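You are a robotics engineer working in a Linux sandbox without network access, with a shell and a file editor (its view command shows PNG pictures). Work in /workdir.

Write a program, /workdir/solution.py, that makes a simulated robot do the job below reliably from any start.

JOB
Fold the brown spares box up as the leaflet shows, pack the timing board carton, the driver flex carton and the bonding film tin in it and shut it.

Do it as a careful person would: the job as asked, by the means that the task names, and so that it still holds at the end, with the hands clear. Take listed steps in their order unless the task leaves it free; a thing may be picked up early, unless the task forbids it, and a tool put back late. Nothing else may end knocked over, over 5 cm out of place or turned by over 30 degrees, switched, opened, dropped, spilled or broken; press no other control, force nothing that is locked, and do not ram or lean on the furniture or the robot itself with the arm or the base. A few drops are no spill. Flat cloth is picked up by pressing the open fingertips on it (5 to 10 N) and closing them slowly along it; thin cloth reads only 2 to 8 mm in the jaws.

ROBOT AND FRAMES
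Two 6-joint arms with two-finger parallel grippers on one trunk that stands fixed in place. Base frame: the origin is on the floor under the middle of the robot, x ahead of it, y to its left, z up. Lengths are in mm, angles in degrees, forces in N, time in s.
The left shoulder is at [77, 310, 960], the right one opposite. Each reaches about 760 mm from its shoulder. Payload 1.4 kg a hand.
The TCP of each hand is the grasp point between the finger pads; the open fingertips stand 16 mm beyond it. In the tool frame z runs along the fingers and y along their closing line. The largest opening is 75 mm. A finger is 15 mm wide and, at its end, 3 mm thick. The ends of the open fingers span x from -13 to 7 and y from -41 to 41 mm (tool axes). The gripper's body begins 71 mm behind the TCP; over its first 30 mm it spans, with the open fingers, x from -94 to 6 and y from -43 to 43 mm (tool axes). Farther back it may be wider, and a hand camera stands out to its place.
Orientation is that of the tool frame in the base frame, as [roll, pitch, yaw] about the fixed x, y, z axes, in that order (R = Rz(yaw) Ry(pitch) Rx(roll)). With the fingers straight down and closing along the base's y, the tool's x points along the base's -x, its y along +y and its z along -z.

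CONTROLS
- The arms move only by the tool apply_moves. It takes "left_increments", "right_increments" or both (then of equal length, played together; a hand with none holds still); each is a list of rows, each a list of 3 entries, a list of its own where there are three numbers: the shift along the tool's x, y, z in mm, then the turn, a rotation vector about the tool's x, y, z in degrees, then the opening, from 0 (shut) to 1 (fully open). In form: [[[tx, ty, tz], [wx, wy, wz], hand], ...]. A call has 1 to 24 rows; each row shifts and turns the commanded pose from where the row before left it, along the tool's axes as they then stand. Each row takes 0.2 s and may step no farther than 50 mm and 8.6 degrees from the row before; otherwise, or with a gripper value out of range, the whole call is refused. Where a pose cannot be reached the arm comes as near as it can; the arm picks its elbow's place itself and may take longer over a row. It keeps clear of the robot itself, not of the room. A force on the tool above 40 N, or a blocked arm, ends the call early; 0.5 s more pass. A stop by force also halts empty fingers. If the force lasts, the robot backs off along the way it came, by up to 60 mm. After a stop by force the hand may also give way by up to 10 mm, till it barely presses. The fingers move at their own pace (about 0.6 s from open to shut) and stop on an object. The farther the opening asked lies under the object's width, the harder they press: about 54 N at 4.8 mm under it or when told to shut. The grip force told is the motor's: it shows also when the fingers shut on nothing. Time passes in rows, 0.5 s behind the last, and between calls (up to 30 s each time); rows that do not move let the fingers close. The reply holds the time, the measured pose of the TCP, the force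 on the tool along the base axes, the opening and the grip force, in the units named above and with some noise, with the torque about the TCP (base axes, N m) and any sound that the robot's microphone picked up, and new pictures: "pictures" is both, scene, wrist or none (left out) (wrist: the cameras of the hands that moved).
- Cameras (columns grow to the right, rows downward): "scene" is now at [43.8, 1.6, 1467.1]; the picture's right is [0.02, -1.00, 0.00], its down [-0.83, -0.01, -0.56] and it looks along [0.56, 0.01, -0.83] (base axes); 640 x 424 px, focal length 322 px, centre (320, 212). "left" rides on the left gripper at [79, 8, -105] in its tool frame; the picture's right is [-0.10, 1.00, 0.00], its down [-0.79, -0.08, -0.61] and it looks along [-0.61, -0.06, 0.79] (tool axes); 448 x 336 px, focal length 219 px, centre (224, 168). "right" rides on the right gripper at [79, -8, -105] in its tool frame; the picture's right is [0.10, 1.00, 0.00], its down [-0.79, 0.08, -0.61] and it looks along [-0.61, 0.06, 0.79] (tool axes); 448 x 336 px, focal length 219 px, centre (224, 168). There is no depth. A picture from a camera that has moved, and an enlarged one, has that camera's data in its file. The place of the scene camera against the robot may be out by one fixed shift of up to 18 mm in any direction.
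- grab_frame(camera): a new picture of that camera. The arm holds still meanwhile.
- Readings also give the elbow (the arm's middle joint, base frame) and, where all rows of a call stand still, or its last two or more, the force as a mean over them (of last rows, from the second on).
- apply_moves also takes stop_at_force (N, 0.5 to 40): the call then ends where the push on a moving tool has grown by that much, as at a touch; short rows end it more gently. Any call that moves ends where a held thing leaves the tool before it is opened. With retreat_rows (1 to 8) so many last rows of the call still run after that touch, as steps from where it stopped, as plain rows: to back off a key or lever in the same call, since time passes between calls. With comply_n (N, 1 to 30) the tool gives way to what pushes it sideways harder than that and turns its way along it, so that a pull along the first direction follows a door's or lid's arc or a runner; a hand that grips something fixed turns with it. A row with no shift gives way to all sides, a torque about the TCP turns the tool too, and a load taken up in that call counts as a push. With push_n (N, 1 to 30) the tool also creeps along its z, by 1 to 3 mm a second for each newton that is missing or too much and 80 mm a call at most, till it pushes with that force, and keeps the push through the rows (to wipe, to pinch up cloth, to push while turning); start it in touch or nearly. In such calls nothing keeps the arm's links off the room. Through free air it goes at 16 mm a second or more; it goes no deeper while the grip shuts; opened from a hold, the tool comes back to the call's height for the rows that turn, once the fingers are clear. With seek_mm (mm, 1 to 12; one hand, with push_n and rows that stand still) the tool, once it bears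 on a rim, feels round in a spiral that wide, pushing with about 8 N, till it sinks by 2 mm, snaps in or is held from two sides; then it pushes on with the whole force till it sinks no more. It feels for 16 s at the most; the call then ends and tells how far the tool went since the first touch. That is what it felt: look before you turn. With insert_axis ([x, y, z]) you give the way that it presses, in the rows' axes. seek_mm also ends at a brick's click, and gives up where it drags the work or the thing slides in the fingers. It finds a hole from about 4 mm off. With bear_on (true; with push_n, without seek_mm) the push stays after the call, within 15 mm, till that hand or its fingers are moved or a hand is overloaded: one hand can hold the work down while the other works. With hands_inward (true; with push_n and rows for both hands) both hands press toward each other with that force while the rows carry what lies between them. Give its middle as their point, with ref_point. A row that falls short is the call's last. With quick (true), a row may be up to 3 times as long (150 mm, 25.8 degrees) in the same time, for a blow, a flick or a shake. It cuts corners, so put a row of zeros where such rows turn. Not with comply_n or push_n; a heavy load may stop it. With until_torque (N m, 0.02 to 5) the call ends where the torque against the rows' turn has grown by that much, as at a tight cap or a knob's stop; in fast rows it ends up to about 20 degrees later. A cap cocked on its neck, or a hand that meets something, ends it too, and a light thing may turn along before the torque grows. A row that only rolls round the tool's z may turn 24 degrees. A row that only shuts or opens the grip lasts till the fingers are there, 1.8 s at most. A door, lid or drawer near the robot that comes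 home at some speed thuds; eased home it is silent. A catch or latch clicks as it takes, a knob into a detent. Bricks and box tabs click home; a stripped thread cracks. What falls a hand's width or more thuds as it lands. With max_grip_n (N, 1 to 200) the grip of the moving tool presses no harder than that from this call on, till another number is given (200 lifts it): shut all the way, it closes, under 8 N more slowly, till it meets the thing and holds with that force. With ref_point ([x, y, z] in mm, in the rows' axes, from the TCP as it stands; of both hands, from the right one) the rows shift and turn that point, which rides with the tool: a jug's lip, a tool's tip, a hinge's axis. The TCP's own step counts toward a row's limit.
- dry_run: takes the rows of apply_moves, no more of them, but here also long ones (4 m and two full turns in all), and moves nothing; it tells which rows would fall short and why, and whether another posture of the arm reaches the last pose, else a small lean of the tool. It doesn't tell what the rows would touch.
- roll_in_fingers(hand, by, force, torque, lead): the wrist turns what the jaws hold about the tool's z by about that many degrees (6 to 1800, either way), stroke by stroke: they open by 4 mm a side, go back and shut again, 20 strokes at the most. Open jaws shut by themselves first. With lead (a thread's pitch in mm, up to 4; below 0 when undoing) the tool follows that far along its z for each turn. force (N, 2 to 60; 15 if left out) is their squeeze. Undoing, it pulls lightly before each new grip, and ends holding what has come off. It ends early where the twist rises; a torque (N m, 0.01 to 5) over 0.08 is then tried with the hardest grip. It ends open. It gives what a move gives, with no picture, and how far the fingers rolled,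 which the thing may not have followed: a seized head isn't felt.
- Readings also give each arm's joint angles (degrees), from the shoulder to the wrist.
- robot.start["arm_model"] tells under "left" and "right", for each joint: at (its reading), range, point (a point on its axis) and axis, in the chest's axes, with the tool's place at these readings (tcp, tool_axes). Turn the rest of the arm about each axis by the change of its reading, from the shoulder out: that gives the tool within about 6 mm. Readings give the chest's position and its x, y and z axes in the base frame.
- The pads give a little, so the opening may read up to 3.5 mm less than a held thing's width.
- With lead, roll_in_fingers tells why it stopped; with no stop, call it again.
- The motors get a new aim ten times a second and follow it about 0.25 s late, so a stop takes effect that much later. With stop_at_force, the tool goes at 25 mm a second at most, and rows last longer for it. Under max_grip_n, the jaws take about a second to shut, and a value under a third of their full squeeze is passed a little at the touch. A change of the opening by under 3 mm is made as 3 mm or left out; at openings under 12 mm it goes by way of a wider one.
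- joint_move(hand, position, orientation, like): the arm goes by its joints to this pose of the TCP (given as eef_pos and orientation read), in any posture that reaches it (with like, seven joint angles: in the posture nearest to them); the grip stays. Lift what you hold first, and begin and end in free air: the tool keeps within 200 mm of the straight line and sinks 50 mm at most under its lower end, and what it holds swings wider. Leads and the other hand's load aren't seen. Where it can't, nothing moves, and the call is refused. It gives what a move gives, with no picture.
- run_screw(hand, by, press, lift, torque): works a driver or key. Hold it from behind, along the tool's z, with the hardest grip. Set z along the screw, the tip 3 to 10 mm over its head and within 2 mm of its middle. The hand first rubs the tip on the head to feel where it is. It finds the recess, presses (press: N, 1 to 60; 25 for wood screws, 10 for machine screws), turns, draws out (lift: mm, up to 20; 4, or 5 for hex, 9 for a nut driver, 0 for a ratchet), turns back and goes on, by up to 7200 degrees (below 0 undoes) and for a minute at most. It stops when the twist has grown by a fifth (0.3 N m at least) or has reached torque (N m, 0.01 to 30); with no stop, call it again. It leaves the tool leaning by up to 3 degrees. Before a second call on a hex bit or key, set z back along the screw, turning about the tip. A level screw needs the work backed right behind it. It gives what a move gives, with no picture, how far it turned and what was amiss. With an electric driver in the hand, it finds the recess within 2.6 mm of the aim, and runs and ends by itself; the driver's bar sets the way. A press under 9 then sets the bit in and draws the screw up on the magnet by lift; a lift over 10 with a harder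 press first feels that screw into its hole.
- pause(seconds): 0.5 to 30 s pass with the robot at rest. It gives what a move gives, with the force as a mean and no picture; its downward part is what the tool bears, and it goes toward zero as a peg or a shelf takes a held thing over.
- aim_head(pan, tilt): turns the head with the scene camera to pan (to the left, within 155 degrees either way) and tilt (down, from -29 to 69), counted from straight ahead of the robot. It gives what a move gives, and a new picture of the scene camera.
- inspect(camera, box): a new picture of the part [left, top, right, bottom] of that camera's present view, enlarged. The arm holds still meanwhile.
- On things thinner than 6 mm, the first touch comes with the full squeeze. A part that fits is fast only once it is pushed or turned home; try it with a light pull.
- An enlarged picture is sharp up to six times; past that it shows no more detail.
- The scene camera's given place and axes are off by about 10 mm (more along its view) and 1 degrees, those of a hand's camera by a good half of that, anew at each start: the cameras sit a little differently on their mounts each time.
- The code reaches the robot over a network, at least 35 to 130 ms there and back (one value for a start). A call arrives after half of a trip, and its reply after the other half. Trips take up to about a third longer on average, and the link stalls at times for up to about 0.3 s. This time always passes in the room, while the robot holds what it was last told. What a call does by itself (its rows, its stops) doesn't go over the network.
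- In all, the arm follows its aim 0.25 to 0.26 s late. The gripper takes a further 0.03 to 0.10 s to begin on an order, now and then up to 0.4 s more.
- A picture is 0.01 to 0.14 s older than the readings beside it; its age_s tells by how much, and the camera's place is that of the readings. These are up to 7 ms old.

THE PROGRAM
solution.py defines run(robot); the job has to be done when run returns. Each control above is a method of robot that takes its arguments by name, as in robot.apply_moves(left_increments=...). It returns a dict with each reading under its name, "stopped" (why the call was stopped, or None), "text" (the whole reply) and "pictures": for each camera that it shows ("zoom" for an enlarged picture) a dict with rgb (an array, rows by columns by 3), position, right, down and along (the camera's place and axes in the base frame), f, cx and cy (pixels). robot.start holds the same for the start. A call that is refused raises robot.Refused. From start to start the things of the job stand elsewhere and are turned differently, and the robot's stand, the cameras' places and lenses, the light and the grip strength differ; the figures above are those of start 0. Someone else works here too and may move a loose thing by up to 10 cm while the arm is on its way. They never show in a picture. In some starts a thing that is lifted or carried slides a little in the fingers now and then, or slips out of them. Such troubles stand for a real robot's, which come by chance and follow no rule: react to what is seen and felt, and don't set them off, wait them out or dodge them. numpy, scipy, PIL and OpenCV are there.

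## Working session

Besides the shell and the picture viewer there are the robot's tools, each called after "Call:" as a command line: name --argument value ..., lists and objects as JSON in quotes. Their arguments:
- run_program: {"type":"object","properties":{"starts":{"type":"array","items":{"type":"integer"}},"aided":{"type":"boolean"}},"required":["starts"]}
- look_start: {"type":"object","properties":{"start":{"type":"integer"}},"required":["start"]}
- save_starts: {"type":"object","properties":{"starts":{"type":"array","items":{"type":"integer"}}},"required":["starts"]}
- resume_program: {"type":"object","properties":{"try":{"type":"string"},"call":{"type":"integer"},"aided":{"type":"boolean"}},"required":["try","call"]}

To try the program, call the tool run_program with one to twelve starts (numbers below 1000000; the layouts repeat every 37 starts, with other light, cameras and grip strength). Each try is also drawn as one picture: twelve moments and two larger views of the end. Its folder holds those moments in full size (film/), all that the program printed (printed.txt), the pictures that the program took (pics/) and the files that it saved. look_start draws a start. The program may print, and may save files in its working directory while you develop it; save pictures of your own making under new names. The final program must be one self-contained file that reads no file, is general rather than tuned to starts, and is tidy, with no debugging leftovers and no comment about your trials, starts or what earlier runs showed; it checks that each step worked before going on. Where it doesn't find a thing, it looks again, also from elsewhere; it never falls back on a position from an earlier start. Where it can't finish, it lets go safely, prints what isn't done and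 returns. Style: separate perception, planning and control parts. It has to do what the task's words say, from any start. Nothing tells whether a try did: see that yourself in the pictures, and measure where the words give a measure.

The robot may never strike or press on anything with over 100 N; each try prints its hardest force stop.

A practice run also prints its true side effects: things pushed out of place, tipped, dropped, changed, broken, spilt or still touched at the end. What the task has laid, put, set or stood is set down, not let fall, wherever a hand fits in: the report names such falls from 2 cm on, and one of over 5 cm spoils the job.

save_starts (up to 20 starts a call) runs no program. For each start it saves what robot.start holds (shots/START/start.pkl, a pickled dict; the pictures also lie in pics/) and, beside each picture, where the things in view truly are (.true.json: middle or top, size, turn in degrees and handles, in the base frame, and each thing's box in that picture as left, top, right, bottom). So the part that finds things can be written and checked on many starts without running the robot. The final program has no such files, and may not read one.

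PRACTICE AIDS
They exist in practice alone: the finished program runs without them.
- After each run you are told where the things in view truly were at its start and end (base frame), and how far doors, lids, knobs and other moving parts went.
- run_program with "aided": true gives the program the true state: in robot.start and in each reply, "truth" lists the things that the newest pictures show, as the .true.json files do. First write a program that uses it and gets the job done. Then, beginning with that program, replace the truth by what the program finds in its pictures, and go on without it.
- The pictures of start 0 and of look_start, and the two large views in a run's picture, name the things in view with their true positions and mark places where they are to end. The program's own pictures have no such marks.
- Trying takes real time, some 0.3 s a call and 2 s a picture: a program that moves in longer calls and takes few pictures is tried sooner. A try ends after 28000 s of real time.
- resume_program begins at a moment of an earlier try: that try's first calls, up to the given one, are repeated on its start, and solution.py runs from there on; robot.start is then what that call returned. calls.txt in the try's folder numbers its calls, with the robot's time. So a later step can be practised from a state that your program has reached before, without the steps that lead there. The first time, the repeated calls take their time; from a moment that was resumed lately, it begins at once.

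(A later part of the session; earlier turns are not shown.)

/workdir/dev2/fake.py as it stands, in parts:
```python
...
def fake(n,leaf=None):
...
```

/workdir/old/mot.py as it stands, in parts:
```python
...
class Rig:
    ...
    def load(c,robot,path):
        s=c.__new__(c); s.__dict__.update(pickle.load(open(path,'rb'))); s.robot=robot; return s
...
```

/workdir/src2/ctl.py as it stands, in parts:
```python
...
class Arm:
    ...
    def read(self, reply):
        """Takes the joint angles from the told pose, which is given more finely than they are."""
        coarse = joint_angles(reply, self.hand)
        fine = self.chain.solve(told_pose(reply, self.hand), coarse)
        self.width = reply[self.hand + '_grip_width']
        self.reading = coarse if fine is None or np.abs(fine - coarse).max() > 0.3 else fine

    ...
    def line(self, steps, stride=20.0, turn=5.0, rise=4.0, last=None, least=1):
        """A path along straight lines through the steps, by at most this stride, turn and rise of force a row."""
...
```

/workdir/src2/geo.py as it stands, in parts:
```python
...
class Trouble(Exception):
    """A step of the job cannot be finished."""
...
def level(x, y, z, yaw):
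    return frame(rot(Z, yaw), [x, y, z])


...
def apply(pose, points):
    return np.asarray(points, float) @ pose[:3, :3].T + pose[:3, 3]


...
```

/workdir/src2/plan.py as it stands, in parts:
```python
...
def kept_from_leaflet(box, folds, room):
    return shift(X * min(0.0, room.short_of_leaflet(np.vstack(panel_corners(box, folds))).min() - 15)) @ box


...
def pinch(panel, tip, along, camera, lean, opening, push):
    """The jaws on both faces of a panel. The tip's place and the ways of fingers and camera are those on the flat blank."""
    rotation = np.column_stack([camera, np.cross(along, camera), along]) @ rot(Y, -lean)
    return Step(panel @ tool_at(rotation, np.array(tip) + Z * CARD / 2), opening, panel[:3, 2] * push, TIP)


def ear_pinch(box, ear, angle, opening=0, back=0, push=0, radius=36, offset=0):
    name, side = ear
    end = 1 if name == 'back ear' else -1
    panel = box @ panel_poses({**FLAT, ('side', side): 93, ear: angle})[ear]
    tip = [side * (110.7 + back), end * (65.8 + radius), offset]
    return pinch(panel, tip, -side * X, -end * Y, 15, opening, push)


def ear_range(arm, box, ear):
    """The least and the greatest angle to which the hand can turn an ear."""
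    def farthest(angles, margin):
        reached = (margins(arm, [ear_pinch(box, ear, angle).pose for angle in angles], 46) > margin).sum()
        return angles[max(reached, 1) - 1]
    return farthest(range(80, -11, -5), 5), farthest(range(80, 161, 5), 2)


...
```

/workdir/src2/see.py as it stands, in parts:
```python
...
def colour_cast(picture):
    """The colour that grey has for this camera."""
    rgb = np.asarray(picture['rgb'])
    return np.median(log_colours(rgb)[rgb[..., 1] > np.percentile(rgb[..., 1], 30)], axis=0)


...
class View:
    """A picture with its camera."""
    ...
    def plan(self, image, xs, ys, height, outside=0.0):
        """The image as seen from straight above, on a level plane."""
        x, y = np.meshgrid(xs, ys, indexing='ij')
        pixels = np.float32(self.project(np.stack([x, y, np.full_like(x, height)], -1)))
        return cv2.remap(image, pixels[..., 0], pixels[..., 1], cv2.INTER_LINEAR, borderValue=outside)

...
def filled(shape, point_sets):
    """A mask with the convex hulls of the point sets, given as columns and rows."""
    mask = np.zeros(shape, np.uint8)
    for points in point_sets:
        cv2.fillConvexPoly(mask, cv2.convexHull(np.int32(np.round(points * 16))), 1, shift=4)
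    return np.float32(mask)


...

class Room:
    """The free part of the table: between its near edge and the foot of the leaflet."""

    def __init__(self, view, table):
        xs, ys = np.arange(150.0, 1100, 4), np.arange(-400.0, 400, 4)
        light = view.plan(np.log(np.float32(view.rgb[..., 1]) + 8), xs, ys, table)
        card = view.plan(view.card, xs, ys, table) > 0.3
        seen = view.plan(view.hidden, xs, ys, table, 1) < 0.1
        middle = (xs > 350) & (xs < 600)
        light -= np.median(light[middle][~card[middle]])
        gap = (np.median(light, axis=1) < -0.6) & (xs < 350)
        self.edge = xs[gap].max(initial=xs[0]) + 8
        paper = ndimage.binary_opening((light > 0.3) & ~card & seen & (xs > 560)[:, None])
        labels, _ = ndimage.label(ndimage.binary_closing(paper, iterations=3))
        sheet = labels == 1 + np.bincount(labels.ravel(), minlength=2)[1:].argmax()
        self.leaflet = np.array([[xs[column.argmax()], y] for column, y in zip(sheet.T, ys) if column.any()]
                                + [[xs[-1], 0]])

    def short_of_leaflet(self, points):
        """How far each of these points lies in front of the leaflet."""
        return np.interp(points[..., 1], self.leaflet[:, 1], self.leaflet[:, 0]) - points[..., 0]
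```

```bash
cd /workdir && sed -n 361,700p src2/job.py; cat dev2/h.py
```

```text
    return rig.clicks > clicks


def squeeze_front(hands, middle):
    rig = hands.rig
    for _ in range(3):
        rig.move(RIGHT, middle(-6, 20, 0, 0, (-2, 0), 14), stride=5, max_grip_n=15)
        rig.move(RIGHT, middle(-5, 15, 0, 0, opening=14), stride=5)
        rig.move(RIGHT, Step(opening=0), max_grip_n=40)
        rig.move(RIGHT, Step(), Step())
        if hands.arms[RIGHT].width < FRONT_WALL + 1.3:
            break
        rig.move(RIGHT, Step(opening=22))
    rig.move(RIGHT, middle(-5, 15, 0, 0, (0, -5)), max_grip_n=12)
    rig.check_grip(RIGHT, FRONT_WALL, 'the rolled wall')


# =============================================================================
# The job: folding the lid
# =============================================================================

WINGS = [('wing', RIGHT), ('wing', LEFT)]


def fold_lid(hands):
    """The right hand holds the front wall; the left raises the back wall and folds the lid's wings and flap in."""
    bench = hands.bench
    make_way(hands)
    hands.take_wall(RIGHT, front_wall_grip(-30), FRONT_WALL, 60)
    hands.carry('lid')
    if bench.folds['back'] < 30:
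        raise_back(hands)
    for wing in WINGS:
        if bench.folds[wing] < 72:
            fold_wing(hands, wing[1])
    if bench.folds['flap'] < 38:
        fold_flap(hands)
    hands.park(LEFT)
    hands.carry('front', 'back')
    hands.leave_wall()
    hands.look('back', 'flap', *WINGS)
    if bench.folds['back'] < 25 or bench.folds['flap'] < 38 or min(bench.folds[wing] for wing in WINGS) < 72:
        raise Trouble('the lid has sprung back too far')


def raise_back(hands):
    """Tips the box so that the lid comes off the table, pinches the lid and bends the back wall upright."""
    rig, bench, box, grip = hands.rig, hands.bench, hands.bench.box, hands.grip
    rest = max(bench.folds['back'], 0)
    tip = max(27 - rest, 0)
    rig.move(RIGHT, *[Step(tipped(box, part * tip) @ raised(grip, 1)) for part in (1 / 3, 2 / 3, 1)])
    hands.go({LEFT: lid_pinch(tipped(box, tip), rest, opening=60, back=80)})
    rig.move(LEFT, lid_pinch(tipped(box, tip), rest, opening=60), stride=15)
    rig.grip(LEFT, 40, CARD, 'the lid')
    way = [(tipped(box, min(tip, angle)), max(rest, slope), lift)
           for angle, slope, lift in ((27, 0, 0), (24, 5, 2), (21, 10, 4), (18, 15, 5), (12, 24, 5), (6, 33, 5), (0, 42, 5))]
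    way += [(box, slope, 5 + max(0, slope - 75) / 30) for slope in np.linspace(48, 90, 8)]
    rig.move_both({RIGHT: [counter_hold(pose, grip, slope, lift) for pose, slope, lift in way],
                   LEFT: [lid_pinch(pose, slope, -max(0, slope - 78) / 2, push=lift) for pose, slope, lift in way]})
    rig.wait(5)
    rig.move(LEFT, *[lid_pinch(box, slope, push=(slope - 48) / 10) for slope in np.linspace(80, 48, 5)])
    rig.move_both({LEFT: [lid_pinch(box, 48, opening=30), Step(), lid_pinch(box, 48, opening=40, back=85)],
                   RIGHT: [Step(box @ grip, push=-6 * Z, point=TIP), Step(), Step()]})
    bench.folds['back'] = 45
    bench.find_box('back')
    if bench.folds['back'] < 30:
        raise Trouble('the back wall has not stayed up')


def fold_wing(hands, side):
    rig, folds = hands.rig, hands.bench.folds
    at = partial(wing_pinch, hands.bench.box, side)
    rest, first = max(folds['back'], 42), max(folds['wing', side], 0)
    come_to_lid(hands, at(rest, first, 44, back=85))
    rig.move(LEFT, at(rest, first, 44), stride=15)
    rig.grip(LEFT, 25, CARD, 'the wing')
    rig.move(LEFT, *[at(50, angle) for angle in np.linspace(first, 160, 23)[1:]], turn=7.5)
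    rig.check_grip(LEFT, CARD, 'the wing')
    rig.wait(10)
    rig.move(LEFT, *[at(50, angle) for angle in np.linspace(160, 90, 11)[1:-1]], at(rest, 90), turn=7.5)
    rig.move(LEFT, at(rest, 90, 18), Step(), at(rest, 90, 18, back=85), stride=18)
    folds['wing', side] = 90


def fold_flap(hands):
    """Lowers the lid while it bends the flap, to stay within the wrist's reach, and then raises it again."""
    rig, folds = hands.rig, hands.bench.folds
    at = partial(flap_pinch, hands.bench.box)
    rest, first = folds['back'], folds['flap']
    come_to_lid(hands, at(rest, first, 50, back=45))
    rig.move(LEFT, at(rest, first, 50), stride=15)
    rig.grip(LEFT, 25, CARD, 'the flap')
    rig.move(LEFT, *[at(max(rest - angle / 2, 12), angle) for angle in np.linspace(first, 108, 16)[1:]], turn=7.5)
    rig.check_grip(LEFT, CARD, 'the flap')
    rig.move(LEFT, *[at(*pair) for pair in np.linspace((12, 108), (55, 44), 9)[1:]], at(46, 48), at(38, 52))
    rig.move(LEFT, at(38, 52, 20), Step(), at(38, 52, 20, back=40), stride=12)
    folds.update(back=37, flap=52)


def come_to_lid(hands, step):
    if hands.is_parked(LEFT):
        hands.go({LEFT: step})
    else:
        hands.rig.move(LEFT, step, stride=25, turn=7.5)


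# =============================================================================
# The job: the items
# =============================================================================

def find_item(hands, item):
    """Finds an item with the scene camera, or else from above with a hand's camera."""
    bench = hands.bench
    if bench.find_item(item):
        return bench.items[item]
    for side in SIDES:
        for pose in lookout_poses(side, bench.table):
            hands.go({side: Step(pose, FULL_OPENING)})
            view = hands.rig.hand_view(side)
            if any(bench.spot_item(view, item, bench.resting_place(place)) for place in item_candidates(view, item, bench.table)):
                hands.park(side)
                return bench.items[item]
        hands.park(side)
    raise Trouble(f'the {item.name} is nowhere to be seen')


def make_way(hands):
    """Sets aside each item that lies where the box has yet to go."""
    bench = hands.bench
    footprint = Footprint(bench.box, bench.folds, bench.room)
    for item in ITEMS:
        glimpse = item_candidates(hands.rig.head, item, bench.table)[0]
        if item not in bench.items or length(glimpse - bench.items[item][:3, 3]) > 20:
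            find_item(hands, item)
    for item in sorted(ITEMS, key=lambda each: -abs(bench.items[each][1, 3])):
        for attempt in range(5):
            if footprint.distance(apply(bench.items[item], item.points)).min() > 22:
                break
            if attempt == 4:
                raise Trouble(f'the {item.name} is in the way')
            others = {other: pose for other, pose in bench.items.items() if other is not item}
            try:
                transfer(hands, item, free_places(item, bench.items[item], others, footprint, bench.room))
            except Trouble as trouble:
                print(f'While setting the {item.name} aside: {trouble}.')
                hands.back_off()
            hands.look()
            find_item(hands, item)


def pack(hands, item):
    find_item(hands, item)
    if not hands.bench.is_packed(item):
        transfer(hands, item, item.berths(hands.bench.box))
        hands.look()
        find_item(hands, item)
    if not hands.bench.is_packed(item):
        raise Trouble(f'the {item.name} does not lie in its place')


def transfer(hands, item, targets):
    """Takes an item from where it was seen to one of the target poses."""
    bench = hands.bench
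    grasp, target = choose_grasp(hands.arms, item, bench.items[item], targets, bench.box, bench.obstacles(but=item))
    place = pick(hands, grasp)
    try:
        set_down(hands, grasp, target)
    except Trouble:
        if hands.arms[grasp.side].width > grasp.width - 6:
            set_down(hands, grasp, place)
        raise


def pick(hands, grasp):
    """Looks at the item once more from just above it, and grips it. Returns its pose."""
    rig, bench, side, item = hands.rig, hands.bench, grasp.side, grasp.item
    place = bench.items[item]
    hands.go({side: grasp.step(place, 50, FULL_OPENING)})
    if not bench.spot_item(rig.hand_view(side), item, place[:3, 3]):
        raise Trouble(f'the {item.name} is no longer there')
    seen = bench.items[item]
    turn = 0 if item.round else wrap(yaw_of(seen) - yaw_of(place), item.symmetry)
    if apart(place, seen)[0] > 15 or abs(turn) > 15:
        raise Trouble(f'the {item.name} has been moved')
    place = level(*seen[:3, 3], yaw_of(place) + turn)
    rig.move(side, grasp.step(place, 22, grasp.width + grasp.PLAY), Step(), stride=15)
    rig.settle(side)
    rig.move(side, grasp.step(place, 0, grasp.width + grasp.PLAY), stride=8)
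    rig.settle(side, within=2)
    rig.grip(side, 18, grasp.width, f'the {item.name}')
    return place


def set_down(hands, grasp, target):
    """Carries the item that is held to the target and lets go of it once it rests there."""
    rig, bench, side, item = hands.rig, hands.bench, grasp.side, grasp.item
    arm = hands.arms[side]
    now = box_under(arm.aim, grasp.pose, bench.table)
    way = carrying_way(item, now, target, bench.box, bench.obstacles(but=item))
    rig.move(side, *[grasp.step(pose) for pose in way], stride=14)
    rig.check_grip(side, grasp.width, f'the {item.name}')
    rig.move(side, grasp.step(target, 24), stride=12)
    rig.settle(side)
    rig.move(side, grasp.step(target, 4), grasp.step(target, -1, push=2), stride=7)
    if arm.miss[2] > 9:
        raise Trouble(f'the {item.name} has met something')
    rig.move(side, grasp.step(target, 0, grasp.width + grasp.PLAY - 2), Step(), Step())
    bench.items[item] = target
    rig.move(side, grasp.step(target, 58, grasp.width + grasp.PLAY - 2), stride=15)


# =============================================================================
# The job: shutting the box
# =============================================================================

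def shut_box(hands):
    bench = hands.bench
    if bench.folds['back'] + bench.folds['lid'] < 160:
        hands.take_wall(RIGHT, front_wall_grip(0), FRONT_WALL, 60)
        hands.carry('shut', 'back', 'lid', 'flap')
        swing_lid_over(hands)
        tuck_flap(hands)
    else:
        hands.approach({RIGHT: lid_jaws(hands)[1].step(0, -9, 80, -20, 8)})
    press_lid(hands)
    bench.folds.update(SHUT)
    hands.look('lid')
    if bench.folds['lid'] < 86:
        raise Trouble('the lid is not down')


def lid_jaws(hands):
    """The left jaws across the back wall and the right ones across the front wall."""
    return Jaws(hands.bench.box @ crease_frame('back'), 1, 12), Jaws(hands.bench.box @ crease_frame('front'), -1)


def swing_lid_over(hands):
    """The left fingers push the back wall upright and the lid over, till the flap hangs above the front wall."""
    rig, folds = hands.rig, hands.bench.folds
    back, front = lid_jaws(hands)
    behind, straddle, stop = partial(lid_push, back), partial(lid_straddle, back), front.fingers()[0]
    slope, bend = folds['back'], max(folds['lid'], 0)
    rake, over = max(slope + bend - 22, 10), max(bend, 17)
    last_rake = max(20, over + 3)
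    rig.move(LEFT, behind(slope, bend, 60, offset=(125, 130 - bend)), behind(slope, bend, rake + 10, offset=(125, 30)),
             behind(slope, bend, rake, offset=(90, 0)), stride=25, turn=7.5, max_grip_n=25)
    rig.move(LEFT, behind(slope, bend, rake, offset=11 * direction(slope + bend - 70)), stride=15)
    rig.move(LEFT, *[behind(angle, bend, each, 1.5) for angle, each in np.linspace((slope, rake), (90, last_rake), 7)],
             behind(90, (bend + over) / 2, last_rake, 4), behind(90, over, last_rake, 4), stride=12)
    widths = np.linspace(0, straddle(over, 4, 0).opening, 9)[1:]
    rig.move(LEFT, *[behind(90, over, last_rake - 2, 4, opening=width) for width in widths], straddle(over, 4, 0))
    hands.holder = None
    rig.move(RIGHT, stop(1.4, 12, 0, 22, (-3, 0)), Step(), stop(1.4, 36, 0, 22, (-3, 0)), stop(1.4, 36, -55, 26, (-4, 0)), turn=7)
    rig.move_both({LEFT: [straddle(max(angle, over), 4, 0) for angle in (25, 35, 45, 50)],
                   RIGHT: [stop(1.4, 36, -55, 26, (-force, 0)) for force in (4, 3.5, 2.5, 2)]})
    rig.move(RIGHT, front.step(0, 35, 55, -55, 0), front.step(INNER, 34, 92, -63, 38))
    rig.move(LEFT, straddle(57, 3.5, 0), straddle(64, 3.5, 0))
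    folds.update(back=90, lid=64)
    hands.bench.find_box('lid', 'flap', turn=15)


def tuck_flap(hands):
    """The right hand's upper finger bends the flap in and its lower one stops the box, while the lid comes down."""
    rig, bench = hands.rig, hands.bench
    back, front = lid_jaws(hands)
    straddle = partial(lid_straddle, back)

    def tuck(x, z, force=0):
        return front.step(INNER, x, z, -63, 38, (-force, 0))

    rig.move_both({LEFT: [straddle(64, 3, 0)], RIGHT: [tuck(22, 92)]})
    rig.move_both({LEFT: [straddle(64, 3, force) for force in (0, 1, 2, 4)],
                   RIGHT: [tuck(2, 86, 2), tuck(-8, 76, 3), tuck(-16, 68, 4), tuck(-16, 64, 7)]}, stride=6)
    bench.folds['flap'] = 110
    bench.find_box('lid', 'flap', turn=15)
    if bench.folds['flap'] < 85:
        raise Trouble('the flap has slipped off the finger')
    rig.move_both({LEFT: [straddle(70, 5, 4), straddle(76, 8, 4), straddle(79, 8, 4)], RIGHT: [Step()] * 3}, stride=6)
    rig.move_both({LEFT: [straddle(79, 3, 3), straddle(79, 3, 0)], RIGHT: [tuck(-16, 64, 5), tuck(10, 72)]}, stride=8)
    rig.move_both({LEFT: [straddle(80, 4, 0), Step()],
                   RIGHT: [front.step(0, 10, 95, -25, 0), front.step(0, -9, 80, -20, 8)]}, stride=12)
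    bench.folds.update(SHUT)


def press_lid(hands):
    """Presses the lid's front edge down flush with the top of the front wall."""
    back, front = lid_jaws(hands)
    middle = front.fingers()[1]
    hands.rig.move(RIGHT, middle(-9, 47, -20, 8, (0, -3)), middle(-9, 47, -20, 8, (0, -10)), stride=8)
    if not hands.is_parked(LEFT):
        loose = lid_straddle(back, 88, 0, 0)
        hands.rig.move(LEFT, loose, Step(drawn_back(loose.pose, 60)))
    hands.rig.move(RIGHT, middle(-9, 50, -20, 8), middle(20, 100, -35, 8))


# =============================================================================
# The job as a whole
# =============================================================================

TRIES = 4


def job_steps():
    """Each step's name, what does it, and the creases that may stand at any angle if it goes wrong."""
    sides = [('side', side) for side in SIDES]
    steps = [('find the box', find_blank, None)]
    steps += [(f'calibrate the {HANDS[side]} arm', partial(calibrate, side=side), []) for side in SIDES]
    steps += [('find the free part of the table', lambda hands: hands.bench.take_bearings(), []),
              ('draw the blank into place', draw_into_place, [])]
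    steps += [(f'fold the {HANDS[side]} side up', partial(fold_side, side=side), [('side', side)]) for side in SIDES]
    steps += [('set the sides upright', set_sides, sides)]
    steps += [(f'fold the {HANDS[side]} ears in', partial(fold_ears, side=side), []) for side in (RIGHT, LEFT)]
    steps += [('roll the front wall', fold_front, ['front', 'inner']),
              ('fold the back wall and the lid', fold_lid, ['back', 'flap', *WINGS])]
    steps += [(f'pack the {item.name}', partial(pack, item=item), []) for item in ITEMS]
    return steps + [('shut the box', shut_box, ['back', 'lid', 'flap'])]


def attempt(hands, name, step, creases):
    """Tries a step, and after trouble looks and tries again. Tells whether it is done."""
    for earlier in range(TRIES):
        try:
            if earlier and creases is not None:
                hands.look(*creases)
            step(hands)
            return True
        except Trouble as trouble:
            print(f'While trying to {name}: {trouble}.')
            hands.back_off()
    return False


def run(robot):
    hands = Hands(robot)
    steps = job_steps()
    while steps and attempt(hands, *steps[0]):
        steps.pop(0)
    with suppress(Trouble):
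        hands.park(*SIDES)
    print('Not done: ' + ', '.join(name for name, *_ in steps) + '.' if steps else 'The box is folded, packed and shut.')
"""Dev harness: logs truth, saves state after each step, resumes from a saved state."""
import sys,pickle,time,os; sys.path.insert(0,'/workdir/src2'); sys.dont_write_bytecode=True
import job,bench,ctl; from job import *
np.set_printoptions(precision=1,suppress=True,linewidth=200)
NAMES={'front wall':'front','wall top':'top','inner wall':'inner','back wall':'back','lid':'lid','lid flap':'flap'}
for s_,w_ in ((LEFT,'left'),(RIGHT,'right')): NAMES.update({w_+' side':('side',s_),w_+' front ear':('front ear',s_),w_+' back ear':('back ear',s_),w_+' lid wing':('wing',s_)})
def short(n): return n if isinstance(n,str) else 'LR'[n[1]>0]+''.join(w[0] for w in n[0].split())
def who(depth=2):
    f=sys._getframe(depth)
    while f.f_back and (f.f_code.co_filename.endswith(('ctl.py','h.py','bench.py')) and not f.f_code.co_filename.endswith('job.py') or f.f_code.co_name in('go','approach','park','press_on','let_up','look')): f=f.f_back
    return f'{f.f_code.co_name}:{f.f_lineno}'
def log(*a):
    with open('log.txt','a') as f: print(*a,file=f)
class Spy:
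    def __init__(s,robot,n=0,truth=None):
        s.robot=robot; s.start=robot.start; s.n=n; s.truth=truth or {}; s.Refused=robot.Refused; s.see(robot.start)
    def see(s,r):
        for t in r.get('truth',None) or []: s.truth[t['name'].replace('brown spares box ','')]=t
        return r
    def __getattr__(s,name):
        def f(*a,**k):
            s.n+=1; r=s.see(getattr(s.robot,name)(*a,**k))
            if r.get('stopped'): print('  !!',s.n,who(),r['stopped'])
            if 'left_joint angles' in r and name!='grab_frame':
                line=f"{s.n} {who()} t={r['clock']:.0f} {ang()} {tbox()} {r.get('heard') or ''}"
                for side,arm in H.arms.items():
                    if arm.hand+'_increments' in k:
                        q=arm.reading; arm.read(r); B=inverse(H.bench.box)
                        line+=f" |{arm.hand[0]} {apply(B@arm.pose,arm.goal.point).round()} miss{(B[:3,:3]@arm.miss).round()} F{(-B[:3,:3]@np.array(r[arm.hand+'_contact_force'])).round()} w{arm.width}"
                log(line.replace('. ',' ').replace('.]',']').replace('  ',' ').replace('  ',' ').replace('[ ','['))
                with open('text.txt','a') as f: f.write(f"--- {s.n}\n"+r['text'][:r['text'].find('truth')]+'\n')
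            return r
        return f
_L={}
def tfolds(): return {NAMES[k]:t['now'] for k,t in H.rig.robot.truth.items() if k in NAMES and 'now' in t}
def ang(full=False):
    F=tfolds(); out=' '.join(f'{short(k)}={v:.0f}' for k,v in F.items() if (abs(v)>1.5 if full else abs(v-_L.get(k,0))>1.5))
    _L.update({k:v for k,v in F.items() if full or abs(v-_L.get(k,0))>1.5}); return out
def tbox():
    t=H.rig.robot.truth.get('brown spares box'); return '' if t is None else '(%d,%d,%d%s)'%(*t['centre'][:2],t['yaw'],',tilt %d'%t['tilt'] if t['tilt'] else '')
def hook():
    fb,lb,cv=Bench.find_box,bench.locate_box,Rig.close_view; last={}
    def locate(view,box,folds,free):
        r=lb(view,box,folds,free); last['share']=r[2]; n=H.rig.robot.n
        im=view.rgb.copy(); im[view.hidden>0]//=2; c,_=cv2.findContours(np.uint8(view.silhouette(r[0],r[1])),cv2.RETR_LIST,cv2.CHAIN_APPROX_NONE); cv2.drawContours(im,c,-1,(0,255,255),1)
        cv2.imwrite(f'fit_{n:03d}.jpg',im[...,::-1]); pickle.dump((view.rgb,view.pose,view.focal,view.centre,view.hidden>0,H.rig.casts['scene'],box,folds,free,tfolds()),open(f'fit_{n:03d}.pkl','wb')); return r
    def find_box(s,*free,**k):
        try: fb(s,*free,**k)
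        finally:
            t=H.rig.robot.truth.get('brown spares box'); F=tfolds()
            log(f"  LOOK {H.rig.robot.n} {who()} share {last.get('share',0):.2f}",*( [s.box[:2,3]-t['centre'][:2],'%.1f'%wrap(yaw_of(s.box)-t['yaw'])] if t else []),*[f'{short(n)} {s.folds[n]:.0f}/{F.get(n,0):.0f}' for n in free])
    bench.locate_box=locate; Bench.find_box=find_box
    si=Bench.spot_item
    def spot(s,view,item,near):
        ok=si(s,view,item,near); t=H.rig.robot.truth.get(item.name); n=H.rig.robot.n
        pickle.dump((view.rgb,view.pose,view.focal,view.centre,view.colours.astype('f2'),item.name,near),open(f'item_{n:03d}.pkl','wb'))
        log(f"  ITEM {n} {who()} {item.name}",ok,*([s.items[item][:2,3]-t['centre'][:2],'%.1f'%wrap(yaw_of(s.items[item])-t['yaw'],item.symmetry),'z',t['centre'][2],t['tilt']] if t and ok else [])); return ok
    Bench.spot_item=spot
    ca=Arm.calibrate
    def cal(s,x):
        r=ca(s,x); log('  CAL',s.hand,len(x),'%.2f'%r,s.offsets,apply(s.mount,s.chain.points[0])-s.chain.points[0]); return r
    Arm.calibrate=cal
def save(name):
    sp=H.rig.robot; H.rig.robot=None; items=H.bench.items; H.bench.items={ITEMS.index(i):p for i,p in items.items()}
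    pickle.dump((H,sp.n,sp.truth),open(f'{name}.pkl','wb')); H.rig.robot=sp; H.bench.items=items
def begin(robot,path=None):
    global H
    if path is None: H=Hands(Spy(robot))
    else:
        H,n,truth=pickle.load(open(f'/workdir/runs/{path}.pkl','rb')); H.rig.robot=Spy(robot,n,truth); H.bench.items={ITEMS[i]:p for i,p in H.bench.items.items()}
    hook(); return H
def steps(which,quiet=()):
    for k in which:
        name,step,creases=job_steps()[k]; ok=attempt(H,name,step,creases); save(f's{k}')
        line=f'{k} {name[:20]} {"" if ok else "FAILED "}call {H.rig.robot.n} t={H.rig.clock:.0f} {tbox()} {ang(True)}'; log('STEP',line)
        if k not in quiet or not ok: print(line)
        if not ok: return False
    return True
```

```bash
cd /workdir && ls runs | tail -8; ls runs/065_start2; cat dev2/fake.py; cat dev2/t3.py dev2/t4.py; python3 -c "
import json;d=json.load(open('shots/2/pics/000_scene.true.json'));print([ (t['name'],t.get('centre'),t.get('size'),t.get('yaw')) for t in d if 'leaf' in t['name'] or 'table' in t['name']]);print([t['name'] for t in d])"
```

```text
063_start12
064_start12
065_start15
065_start17
065_start2
065_start4
065_start5
065_start7
calls.txt
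film
film.png
fit_007.jpg
fit_007.pkl
item_008.pkl
item_009.pkl
item_010.pkl
log.txt
pics
printed.txt
s0.pkl
solution.py
text.txt
"""Kinematic stand-in: runs job steps with nominal perception; reports margins."""
import sys,pickle,json,glob,time; sys.path.insert(0,'/workdir/src2'); sys.dont_write_bytecode=True
import job,plan; from job import *
np.set_printoptions(precision=1,suppress=True,linewidth=200)
def _segd(a,b,c,d):
    t=np.linspace(0,1,8)[:,None]; P=a+(b-a)*t; Q=c+(d-c)*t
    return np.linalg.norm(P[:,None]-Q[None],axis=2).min()
def _caps(ch,q):
    pose,p,ax=ch.links(q); T=lambda v:apply(pose,v)
    return [(p[2],p[3],45),(p[3],p[4],55),(p[4],p[5],50),(p[5],T([-44,0,-96]),47),(T([-21,0,-70]),T([0,0,0]),16),(T([79,0,-105]),T([30,0,-120]),18)]
def gap(arms,ql,qr):
    A=_caps(arms[LEFT].chain,ql);B=_caps(arms[RIGHT].chain,qr)
    G=np.array([[_segd(a[0],a[1],b[0],b[1])-a[2]-b[2] for b in B] for a in A])
    return round(G.min()),tuple(map(int,np.unravel_index(G.argmin(),G.shape)))
def who():
    f=sys._getframe(2)
    while f.f_back and (f.f_code.co_filename.endswith(('ctl.py','fake.py')) or f.f_code.co_name in('go','approach','park','press_on','let_up')): f=f.f_back
    return f'{f.f_code.co_name}:{f.f_lineno}'
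class FakeRig(Rig):
    def play(self,paths,**o):
        for k in range(max(map(len,paths.values()))):
            n=1
            for side,path in paths.items():
                a=self.arms[side]; st=path[min(k,len(path)-1)]; c=a.command_for(st); n=max(n,a.rows_needed(c)); a.command=c
                a.reading=a.command-(a.lead+a.trim+a.chain.torques(st.angles,st.point,st.push)/STIFFNESS)
                a.width=max(float(st.opening),self.held.get(side,0))
                if st.opening>self.held.get(side,0)+5: self.held[side]=0
                for q in (a.command,a.reading):
                    m=np.minimum(q-a.chain.low,a.chain.high-q); self.low('joint',round(m.min(),1),a.hand[0]+str(m.argmin())); self.low('elbow',round(q[2]),a.hand[0])
                    self.low('trunk',round(a.chain.trunk_margin(q,st.opening)),a.hand[0])
                self.low('table',apply(a.aim,cuboid((-94,6),(-43,43),(-71,-101)).tolist()+CAMERA_ARM.tolist())[:,2].min()-740,a.hand[0])
                if self.bench.room: self.low('leaf',self.bench.room.short_of_leaflet(np.vstack(a.solids()[2:])).min(),a.hand[0])
            L,R=self.arms[LEFT],self.arms[RIGHT]
            if length(L.aim[:3,3]-R.aim[:3,3])<350: self.low('gap',*min(gap(self.arms,L.command,R.command),gap(self.arms,L.reading,R.reading)))
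            self.clock+=.2*n
        self.clock+=.7; self.clicks+=1
    def low(self,k,v,w):
        if k not in self.worst or v<self.worst[k][0]: self.worst[k]=(v,w,who())
    def settle(self,*a,**k): pass
    def wait(self,s): self.clock+=s
    def synchronise(self,s): pass
    def grip(self,side,f,t,w): self.held[side]=t; self.move(side,Step(opening=0))
    def check_grip(self,*a): pass
    def hand_view(self,s): return None
    def report(self,tag):
        lim=dict(joint=6,elbow=38,trunk=15,table=25,gap=12,leaf=30)
        print(f'{tag[:22]:22s} t={self.clock:.0f}',' '.join(f'{k}={float(v):.0f}:{w}@{c}'.replace(', ',',') for k,(v,w,c) in sorted(self.worst.items()) if v<lim[k])); self.worst={}
class FakeBench(Bench):
    def find_box(s,*a,**k): pass
    def box_has_moved(s): return False
    def find_item(s,i): return True
    def spot_item(s,*a): return True
class R:
    def __init__(s,st): s.start=st
LEAF={}
def fake(n,leaf=None):
    st=pickle.load(open(f'/workdir/shots/{n}/start.pkl','rb')); h=Hands(R(st)); g=h.rig; g.__class__=FakeRig; g.worst={}; g.held={}; b=g.bench=h.bench; b.__class__=FakeBench
    T=json.load(open(glob.glob(f'/workdir/shots/{n}/pics/*scene.true.json')[0])); T=T if isinstance(T,list) else T['things']; T={t['name']:t for t in T}
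    P=lambda t:level(*t['centre'][:2],740,t['yaw'])
    b.box=P(T['brown spares box']); b.items={i:P(T[i.name]) for i in ITEMS}
    p=st['pictures']['scene']; b.room=Room(View(p,colour_cast(p)),740); e=b.room.edge
    x=leaf or (e+515 if e>160 else 630); b.room.leaflet=np.array([[x,-200],[x,200.]])
    job.item_candidates=lambda v,i,t:[b.items[i][:3,3]]
    h.go({s:Step(parking_pose(s,740)) for s in SIDES}); g.worst={}; g.clock=0
    return h
if __name__=='__main__':
    first,last=int(sys.argv[1]),int(sys.argv[2])
    for n in map(int,sys.argv[3:]):
        h=fake(n); print('== start',n,h.bench.room.edge,h.bench.room.leaflet[0,0])
        for name,step,_ in job_steps()[first:last]:
            t=time.time()
            try: step(h)
            except Trouble as e: print('  TROUBLE',name,e); import traceback; print([f'{f.name}:{f.lineno}' for f in traceback.extract_tb(e.__traceback__)]); break
            h.rig.report(name)
import sys; sys.path.insert(0,'/workdir/src2')
from see import *
import pickle,json,glob,time
np.set_printoptions(precision=1,suppress=True,linewidth=200)
for s in range(20):
    st=pickle.load(open(f'../shots/{s}/start.pkl','rb')); p=st['pictures']['scene']; v=View(p,colour_cast(p))
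    T=json.load(open(glob.glob(f'../shots/{s}/pics/*scene.true.json')[0])); T=T if isinstance(T,list) else T['things']; T={t['name']:t for t in T}
    b=search_box(v,level(400,0,740,0),{},range(0,360,3)); cam,cov,n=locate_camera(v,b,(8,5,3,2,2))
    tb=T['brown spares box']; lf=T.get('spares box leaflet',dict(centre=[0,0],yaw=0))
    tab=np.percentile(v.plan(np.float32(v.rgb.max(2)),np.arange(320.,600,4),np.arange(-300.,300,4),740),[5,30])
    hands=[np.percentile(st['pictures'][h]['rgb'].max(2),60) for h in('left','right')]
    print(s,n,'box',tb['centre'][:2],tb['yaw'],'leaf',lf['centre'][0]-96,lf['centre'][1],lf['yaw'],'edge',Room(v,740).edge,'tab',tab,hands,'head',st['head pan, tilt'],[(T[i.name]['centre'][:2]) for i in ITEMS if i.name in T])
from fake import *
h=fake(12); a=h.arms[LEFT]
for C in ((465,-100,22),(475,-105,22)):
    box=level(C[0],C[1],740,C[2]); print(C)
    for s in (35,40,45,48,50,52): print(s,[[int(max(-9,ease(a,[wing_pinch(box,w,s,p,back=b).pose]))) for p,b in ((0,85),(0,0),(40,0),(90,0),(130,0),(160,0),(90,85))] for w in SIDES])Traceback (most recent call last):
  File "<string>", line 2, in <module>
    import json;d=json.load(open('shots/2/pics/000_scene.true.json'));print([ (t['name'],t.get('centre'),t.get('size'),t.get('yaw')) for t in d if 'leaf' in t['name'] or 'table' in t['name']]);print([t['name'] for t in d])
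                                                                                                                                                             ~^^^^^^^^
TypeError: string indices must be integers, not 'str'
```

```bash
cd /workdir/dev2 && cat > t5.py <<'E'
import sys; sys.path.insert(0,'/workdir/src2'); sys.dont_write_bytecode=True
from job import *
import pickle
ims=[]
for s in (2,4,5,7,15,17):
    H,n,T=pickle.load(open(f'../runs/065_start{s}/s0.pkl','rb')); v=H.rig.head
    xs,ys=np.arange(1200.,50,-4),np.arange(800.,-800,-4)
    im=v.plan(v.rgb,xs,ys,H.bench.table).copy()
    for x in range(200,1200,200): cv2.line(im,(0,int((1200-x)/4)),(8,int((1200-x)/4)),(255,0,0))
    t=T.get('spares box leaflet'); print(s,H.bench.table,t and {k:t[k] for k in t if k in('centre','size','yaw','tilt')})
    ims.append(np.vstack([cv2.resize(v.rgb,(400,265)),im]))
cv2.imwrite('../tmp/a.png',np.vstack([np.hstack(ims[:3]),np.hstack(ims[3:])])[...,::-1])
E
python3 t5.py
```

```text
2 744.798353447148 None
4 756.160302236142 None
5 737.6664621807348 None
7 743.6409840247258 None
15 743.7884737219237 None
17 761.6996420448597 None
```

View /workdir/tmp/a.png

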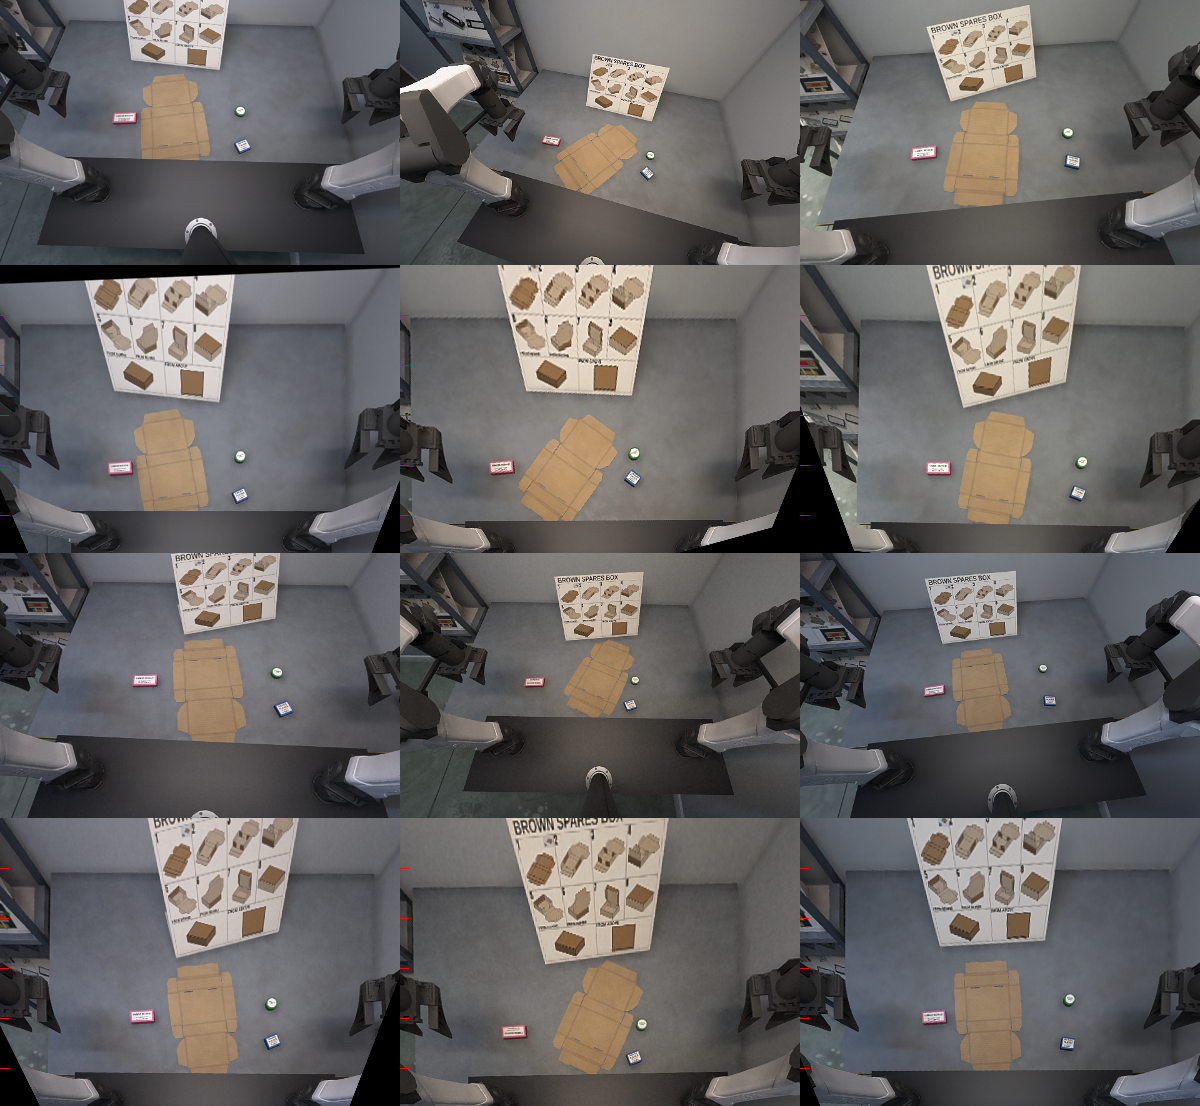

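```bash
cd /workdir && python3 - <<'E'
import re
s=open('src2/see.py').read()
i=s.index('class Room:')
s=s[:i]+'''class Room:
    """The free part of the table: between its near edge and the foot of the leaflet."""

    def __init__(self, view, table):
        xs, ys = np.arange(150.0, 1000, 4), np.arange(-400.0, 400, 4)
        white = view.plan(np.log(np.float32(view.rgb.min(2)) + 8), xs, ys, table)
        bare = (view.plan(view.card + view.hidden, xs, ys, table, 1) < 0.3) & ((xs > 350) & (xs < 600))[:, None]
        white -= np.median(white[bare])
        gap = (np.percentile(white, 60, axis=1) < -0.5) & (xs < 350)
        self.edge = xs[gap].max(initial=xs[0]) + 8
        paper = (white > 0.55 * np.percentile(white[xs > 600], 92)) & (xs > 540)[:, None]
        paper &= view.plan(view.hidden, xs, ys, table, 1) < 0.1
        labels, _ = ndimage.label(ndimage.binary_closing(ndimage.binary_opening(paper), iterations=2))
        rows, columns = np.nonzero(labels == 1 + np.bincount(labels.ravel(), minlength=2)[1:].argmax())
        if len(rows) < 400:
            raise Trouble('the leaflet is not to be seen')
        sheet = filled(paper.shape, [np.c_[columns, rows]])
        sheet[-1] = 1
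        self.leaflet = np.c_[ndimage.minimum_filter1d(xs[sheet.argmax(0)], 15), ys]

    def short_of_leaflet(self, points):
        """How far each of these points lies in front of the leaflet."""
        return np.interp(points[..., 1], self.leaflet[:, 1], self.leaflet[:, 0]) - points[..., 0]
'''
open('src2/see.py','w').write(s)
E
cd dev2 && cat > t5.py <<'E'
import sys; sys.path.insert(0,'/workdir/src2'); sys.dont_write_bytecode=True
from job import *
import pickle,json,glob
ims=[]
for s in range(20):
    st=pickle.load(open(f'../shots/{s}/start.pkl','rb')); p=st['pictures']['scene']; v=View(p,colour_cast(p))
    T=json.load(open(glob.glob(f'../shots/{s}/pics/*scene.true.json')[0])); T=T if isinstance(T,list) else T['things']; T={t['name']:t for t in T}
    r=Room(v,740); lf=T.get('spares box leaflet')
    xs,ys=np.arange(1000.,100,-4),np.arange(480.,-480,-4)
    im=v.plan(v.rgb,xs,ys,740).copy()
    cv2.polylines(im,[np.int32(np.c_[(480-r.leaflet[:,1])/4,(1000-r.leaflet[:,0])/4])],False,(255,0,0)); cv2.line(im,(0,int((1000-r.edge)/4)),(240,int((1000-r.edge)/4)),(0,255,0))
    cv2.putText(im,str(s),(2,14),0,.5,(255,255,0)); ims.append(im)
    print(s,r.edge,np.interp([-150,0,150],r.leaflet[:,1],r.leaflet[:,0]),lf and (lf['centre'],lf['yaw']), 'box',T['brown spares box']['centre'][:2],T['brown spares box']['yaw'])
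cv2.imwrite('../tmp/a.png',np.vstack([np.hstack(ims[k:k+5]) for k in range(0,20,5)])[...,::-1])
E
python3 t5.py
```

```text
0 294.0 [826. 834. 846.] None box [442.0, 23.0] -69.0
1 258.0 [998. 998. 998.] None box [379.0, -12.0] -109.0
2 158.0 [998. 670. 678.] None box [317.0, 114.0] -81.0
3 242.0 [742. 998. 998.] None box [407.0, 166.0] -100.0
4 158.0 [692. 694. 702.] None box [348.0, 131.0] -126.0
5 158.0 [998. 998. 694.] None box [351.0, 27.0] -99.0
6 298.0 [998. 846. 834.] None box [489.0, 118.0] -54.0
7 158.0 [702. 662. 998.] None box [457.0, 12.0] 97.0
8 234.0 [762. 754. 742.] None box [494.0, 120.0] 98.0
9 234.0 [766. 774. 998.] None box [358.0, 32.0] -69.0
10 230.0 [998. 730. 718.] None box [398.0, 56.0] -127.0
11 238.0 [718. 750. 792.] None box [467.0, 71.0] -112.0
12 250.0 [774. 782. 798.] None box [407.0, 56.0] -94.0
13 286.0 [910. 814. 824.] None box [482.0, 83.0] -76.0
14 238.0 [998. 762. 754.] None box [464.0, 73.0] -88.0
15 158.0 [998. 646. 626.] None box [364.0, 15.0] -115.0
16 226.0 [998. 730. 754.] None box [416.0, 112.0] -110.0
17 158.0 [734. 726. 998.] None box [458.0, 55.0] 93.0
18 294.0 [786. 798. 818.] None box [490.0, 150.0] -57.0
19 238.0 [998. 762. 742.] None box [382.0, 76.0] -124.0
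```

View /workdir/tmp/a.png

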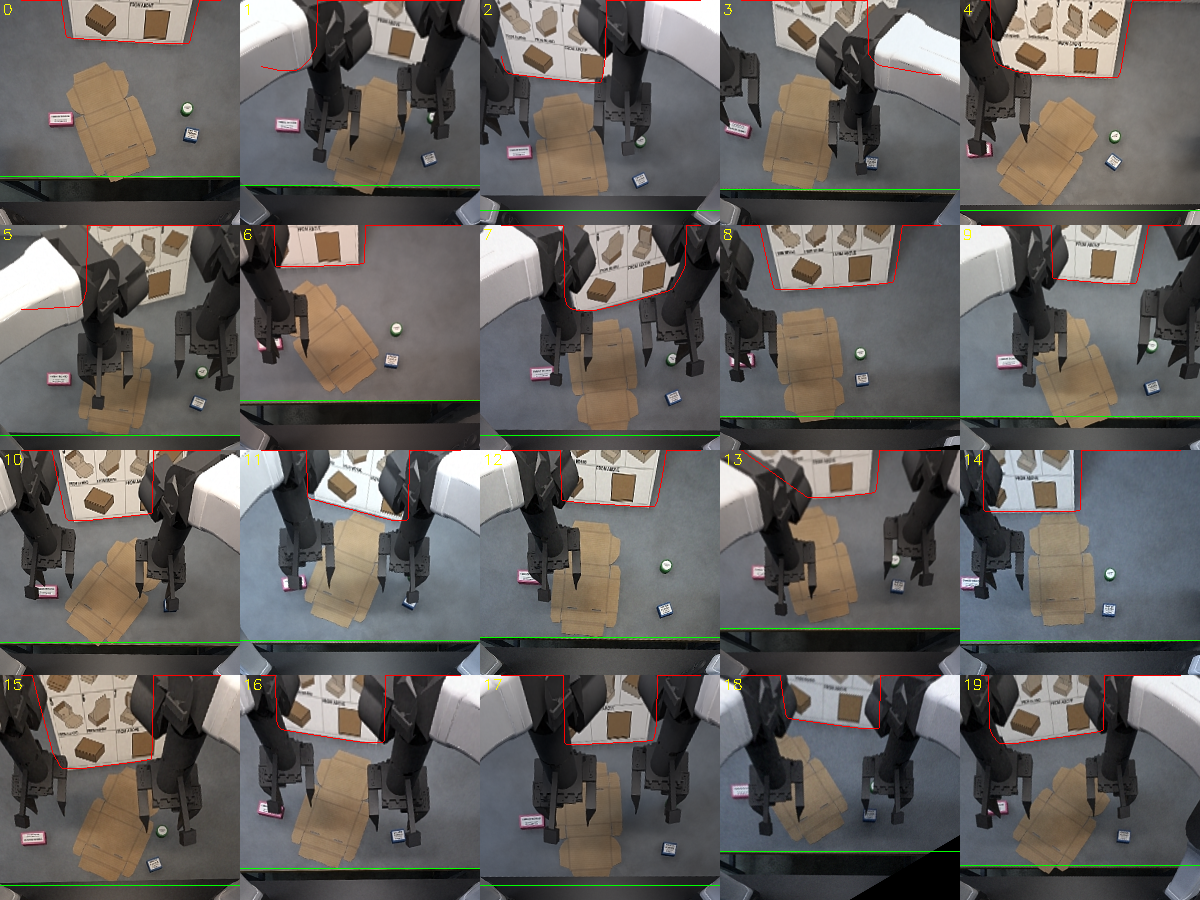

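```bash
cd /workdir/dev2 && cat > t6.py <<'E'
import sys; sys.path.insert(0,'/workdir/src2'); sys.dont_write_bytecode=True
from job import *
import pickle
for s in (2,4,5,7,15,17):
    H,n,T=pickle.load(open(f'../runs/065_start{s}/s0.pkl','rb')); v=H.rig.head
    r=Room(v,H.bench.table); print(s,r.edge,np.interp([-300,-200,-100,0,100,200,300],r.leaflet[:,1],r.leaflet[:,0]), 'blank gap', r.short_of_leaflet(apply(H.bench.box,RIM)).min().round(), H.bench.box[:2,3]-T['brown spares box']['centre'][:2])
E
python3 t6.py
python3 - <<'E'
s=open('/workdir/dev2/fake.py').read()
s=s.replace("x=leaf or (e+515 if e>160 else 630); b.room.leaflet=np.array([[x,-200],[x,200.]])","x=leaf or {2:660,4:690,5:660,7:645,15:625,17:700}.get(n,e+500); b.room.leaflet=np.array([[x,-200],[x,200.]])")
open('/workdir/dev2/fake.py','w').write(s)
E
timeout 500 python3 fake.py 4 12 15 7
```

```text
2 222.0 [998. 998. 658. 658. 670. 682. 690.] blank gap 46.0 [21.68965511 -1.49056851]
4 158.0 [998. 954. 682. 686. 690. 694. 698.] blank gap 85.0 [-8.61799344 26.35479004]
5 158.0 [814. 714. 686. 662. 638. 718. 998.] blank gap 40.0 [-21.92476843  -4.68245696]
7 158.0 [738. 710. 686. 662. 646. 998. 998.] blank gap 38.0 [ -8.56723083 -18.36674326]
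15 158.0 [998. 678. 658. 642. 630. 622. 802.] blank gap 16.0 [-13.19002265  12.95339287]
17 158.0 [998. 714. 706. 702. 694. 690. 798.] blank gap 69.0 [ 3.05026144 -4.94718286]
== start 15 158.0 625.0
draw the blank into pl t=59 
fold the left side up  t=92 
fold the right side up t=125 
set the sides upright  t=157 
  TROUBLE fold the right ears in the right hand cannot reach [ 153. -117.  818.]
['<module>:72', 'fold_ears:249', 'fold_ear:260', 'go:21', 'transit:62', '<genexpr>:62', 'posture_above:57']
== start 7 158.0 645.0
draw the blank into pl t=124 leaf=15:r@drag:160 trunk=12:l@drag:160
fold the left side up  t=160 
fold the right side up t=197 
set the sides upright  t=229 
  TROUBLE fold the right ears in the right hand cannot reach [246. -99. 782.]
['<module>:72', 'fold_ears:249', 'fold_ear:261', 'move:305', 'line:193']
```

```bash
cd /workdir && python3 - <<'E'
s=open('src2/plan.py').read()
s=s.replace('''def ear_pinch(box, ear, angle, opening=0, back=0, push=0, radius=36, offset=0):
    name, side = ear''','''def ear_pinch(box, ear, lean, angle, opening=0, back=0, push=0, radius=36, offset=0):
    name, side = ear''').replace("return pinch(panel, tip, -side * X, -end * Y, 15, opening, push)","return pinch(panel, tip, -side * X, -end * Y, lean, opening, push)")
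s=s.replace('''def ear_range(arm, box, ear):''','''def ear_range(arm, box, ear, lean):''').replace("ear_pinch(box, ear, angle).pose","ear_pinch(box, ear, lean, angle).pose")
s=s.replace(".min() - 15)) @ box",".min() - 10)) @ box")
open('src2/plan.py','w').write(s)
E
cd dev2 && cat > t7.py <<'E'
from fake import *
h=fake(12)
for x in (325,340,355,370):
    box=level(x,0,740,-90)
    print(x,[(e[0][0],lean,ear_range(h.arms[RIGHT],box,e,lean)) for e in (('front ear',RIGHT),('back ear',RIGHT)) for lean in (15,22,30,35)])
E
time python3 t7.py
```

```text
325 [('f', 15, (70, 160)), ('f', 22, (60, 140)), ('f', 30, (25, 130)), ('f', 35, (30, 125)), ('b', 15, (-10, 150)), ('b', 22, (-10, 150)), ('b', 30, (-10, 145)), ('b', 35, (-10, 140))]
340 [('f', 15, (50, 160)), ('f', 22, (25, 160)), ('f', 30, (30, 140)), ('f', 35, (30, 135)), ('b', 15, (-10, 150)), ('b', 22, (-10, 145)), ('b', 30, (-10, 140)), ('b', 35, (-10, 140))]
355 [('f', 15, (20, 160)), ('f', 22, (25, 160)), ('f', 30, (30, 160)), ('f', 35, (35, 150)), ('b', 15, (-10, 150)), ('b', 22, (-10, 145)), ('b', 30, (-10, 140)), ('b', 35, (-10, 140))]
370 [('f', 15, (20, 160)), ('f', 22, (25, 160)), ('f', 30, (30, 160)), ('f', 35, (35, 160)), ('b', 15, (-10, 150)), ('b', 22, (-10, 145)), ('b', 30, (-10, 140)), ('b', 35, (-10, 135))]
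real	0m2.392s
user	0m2.485s
sys	0m0.084s
```

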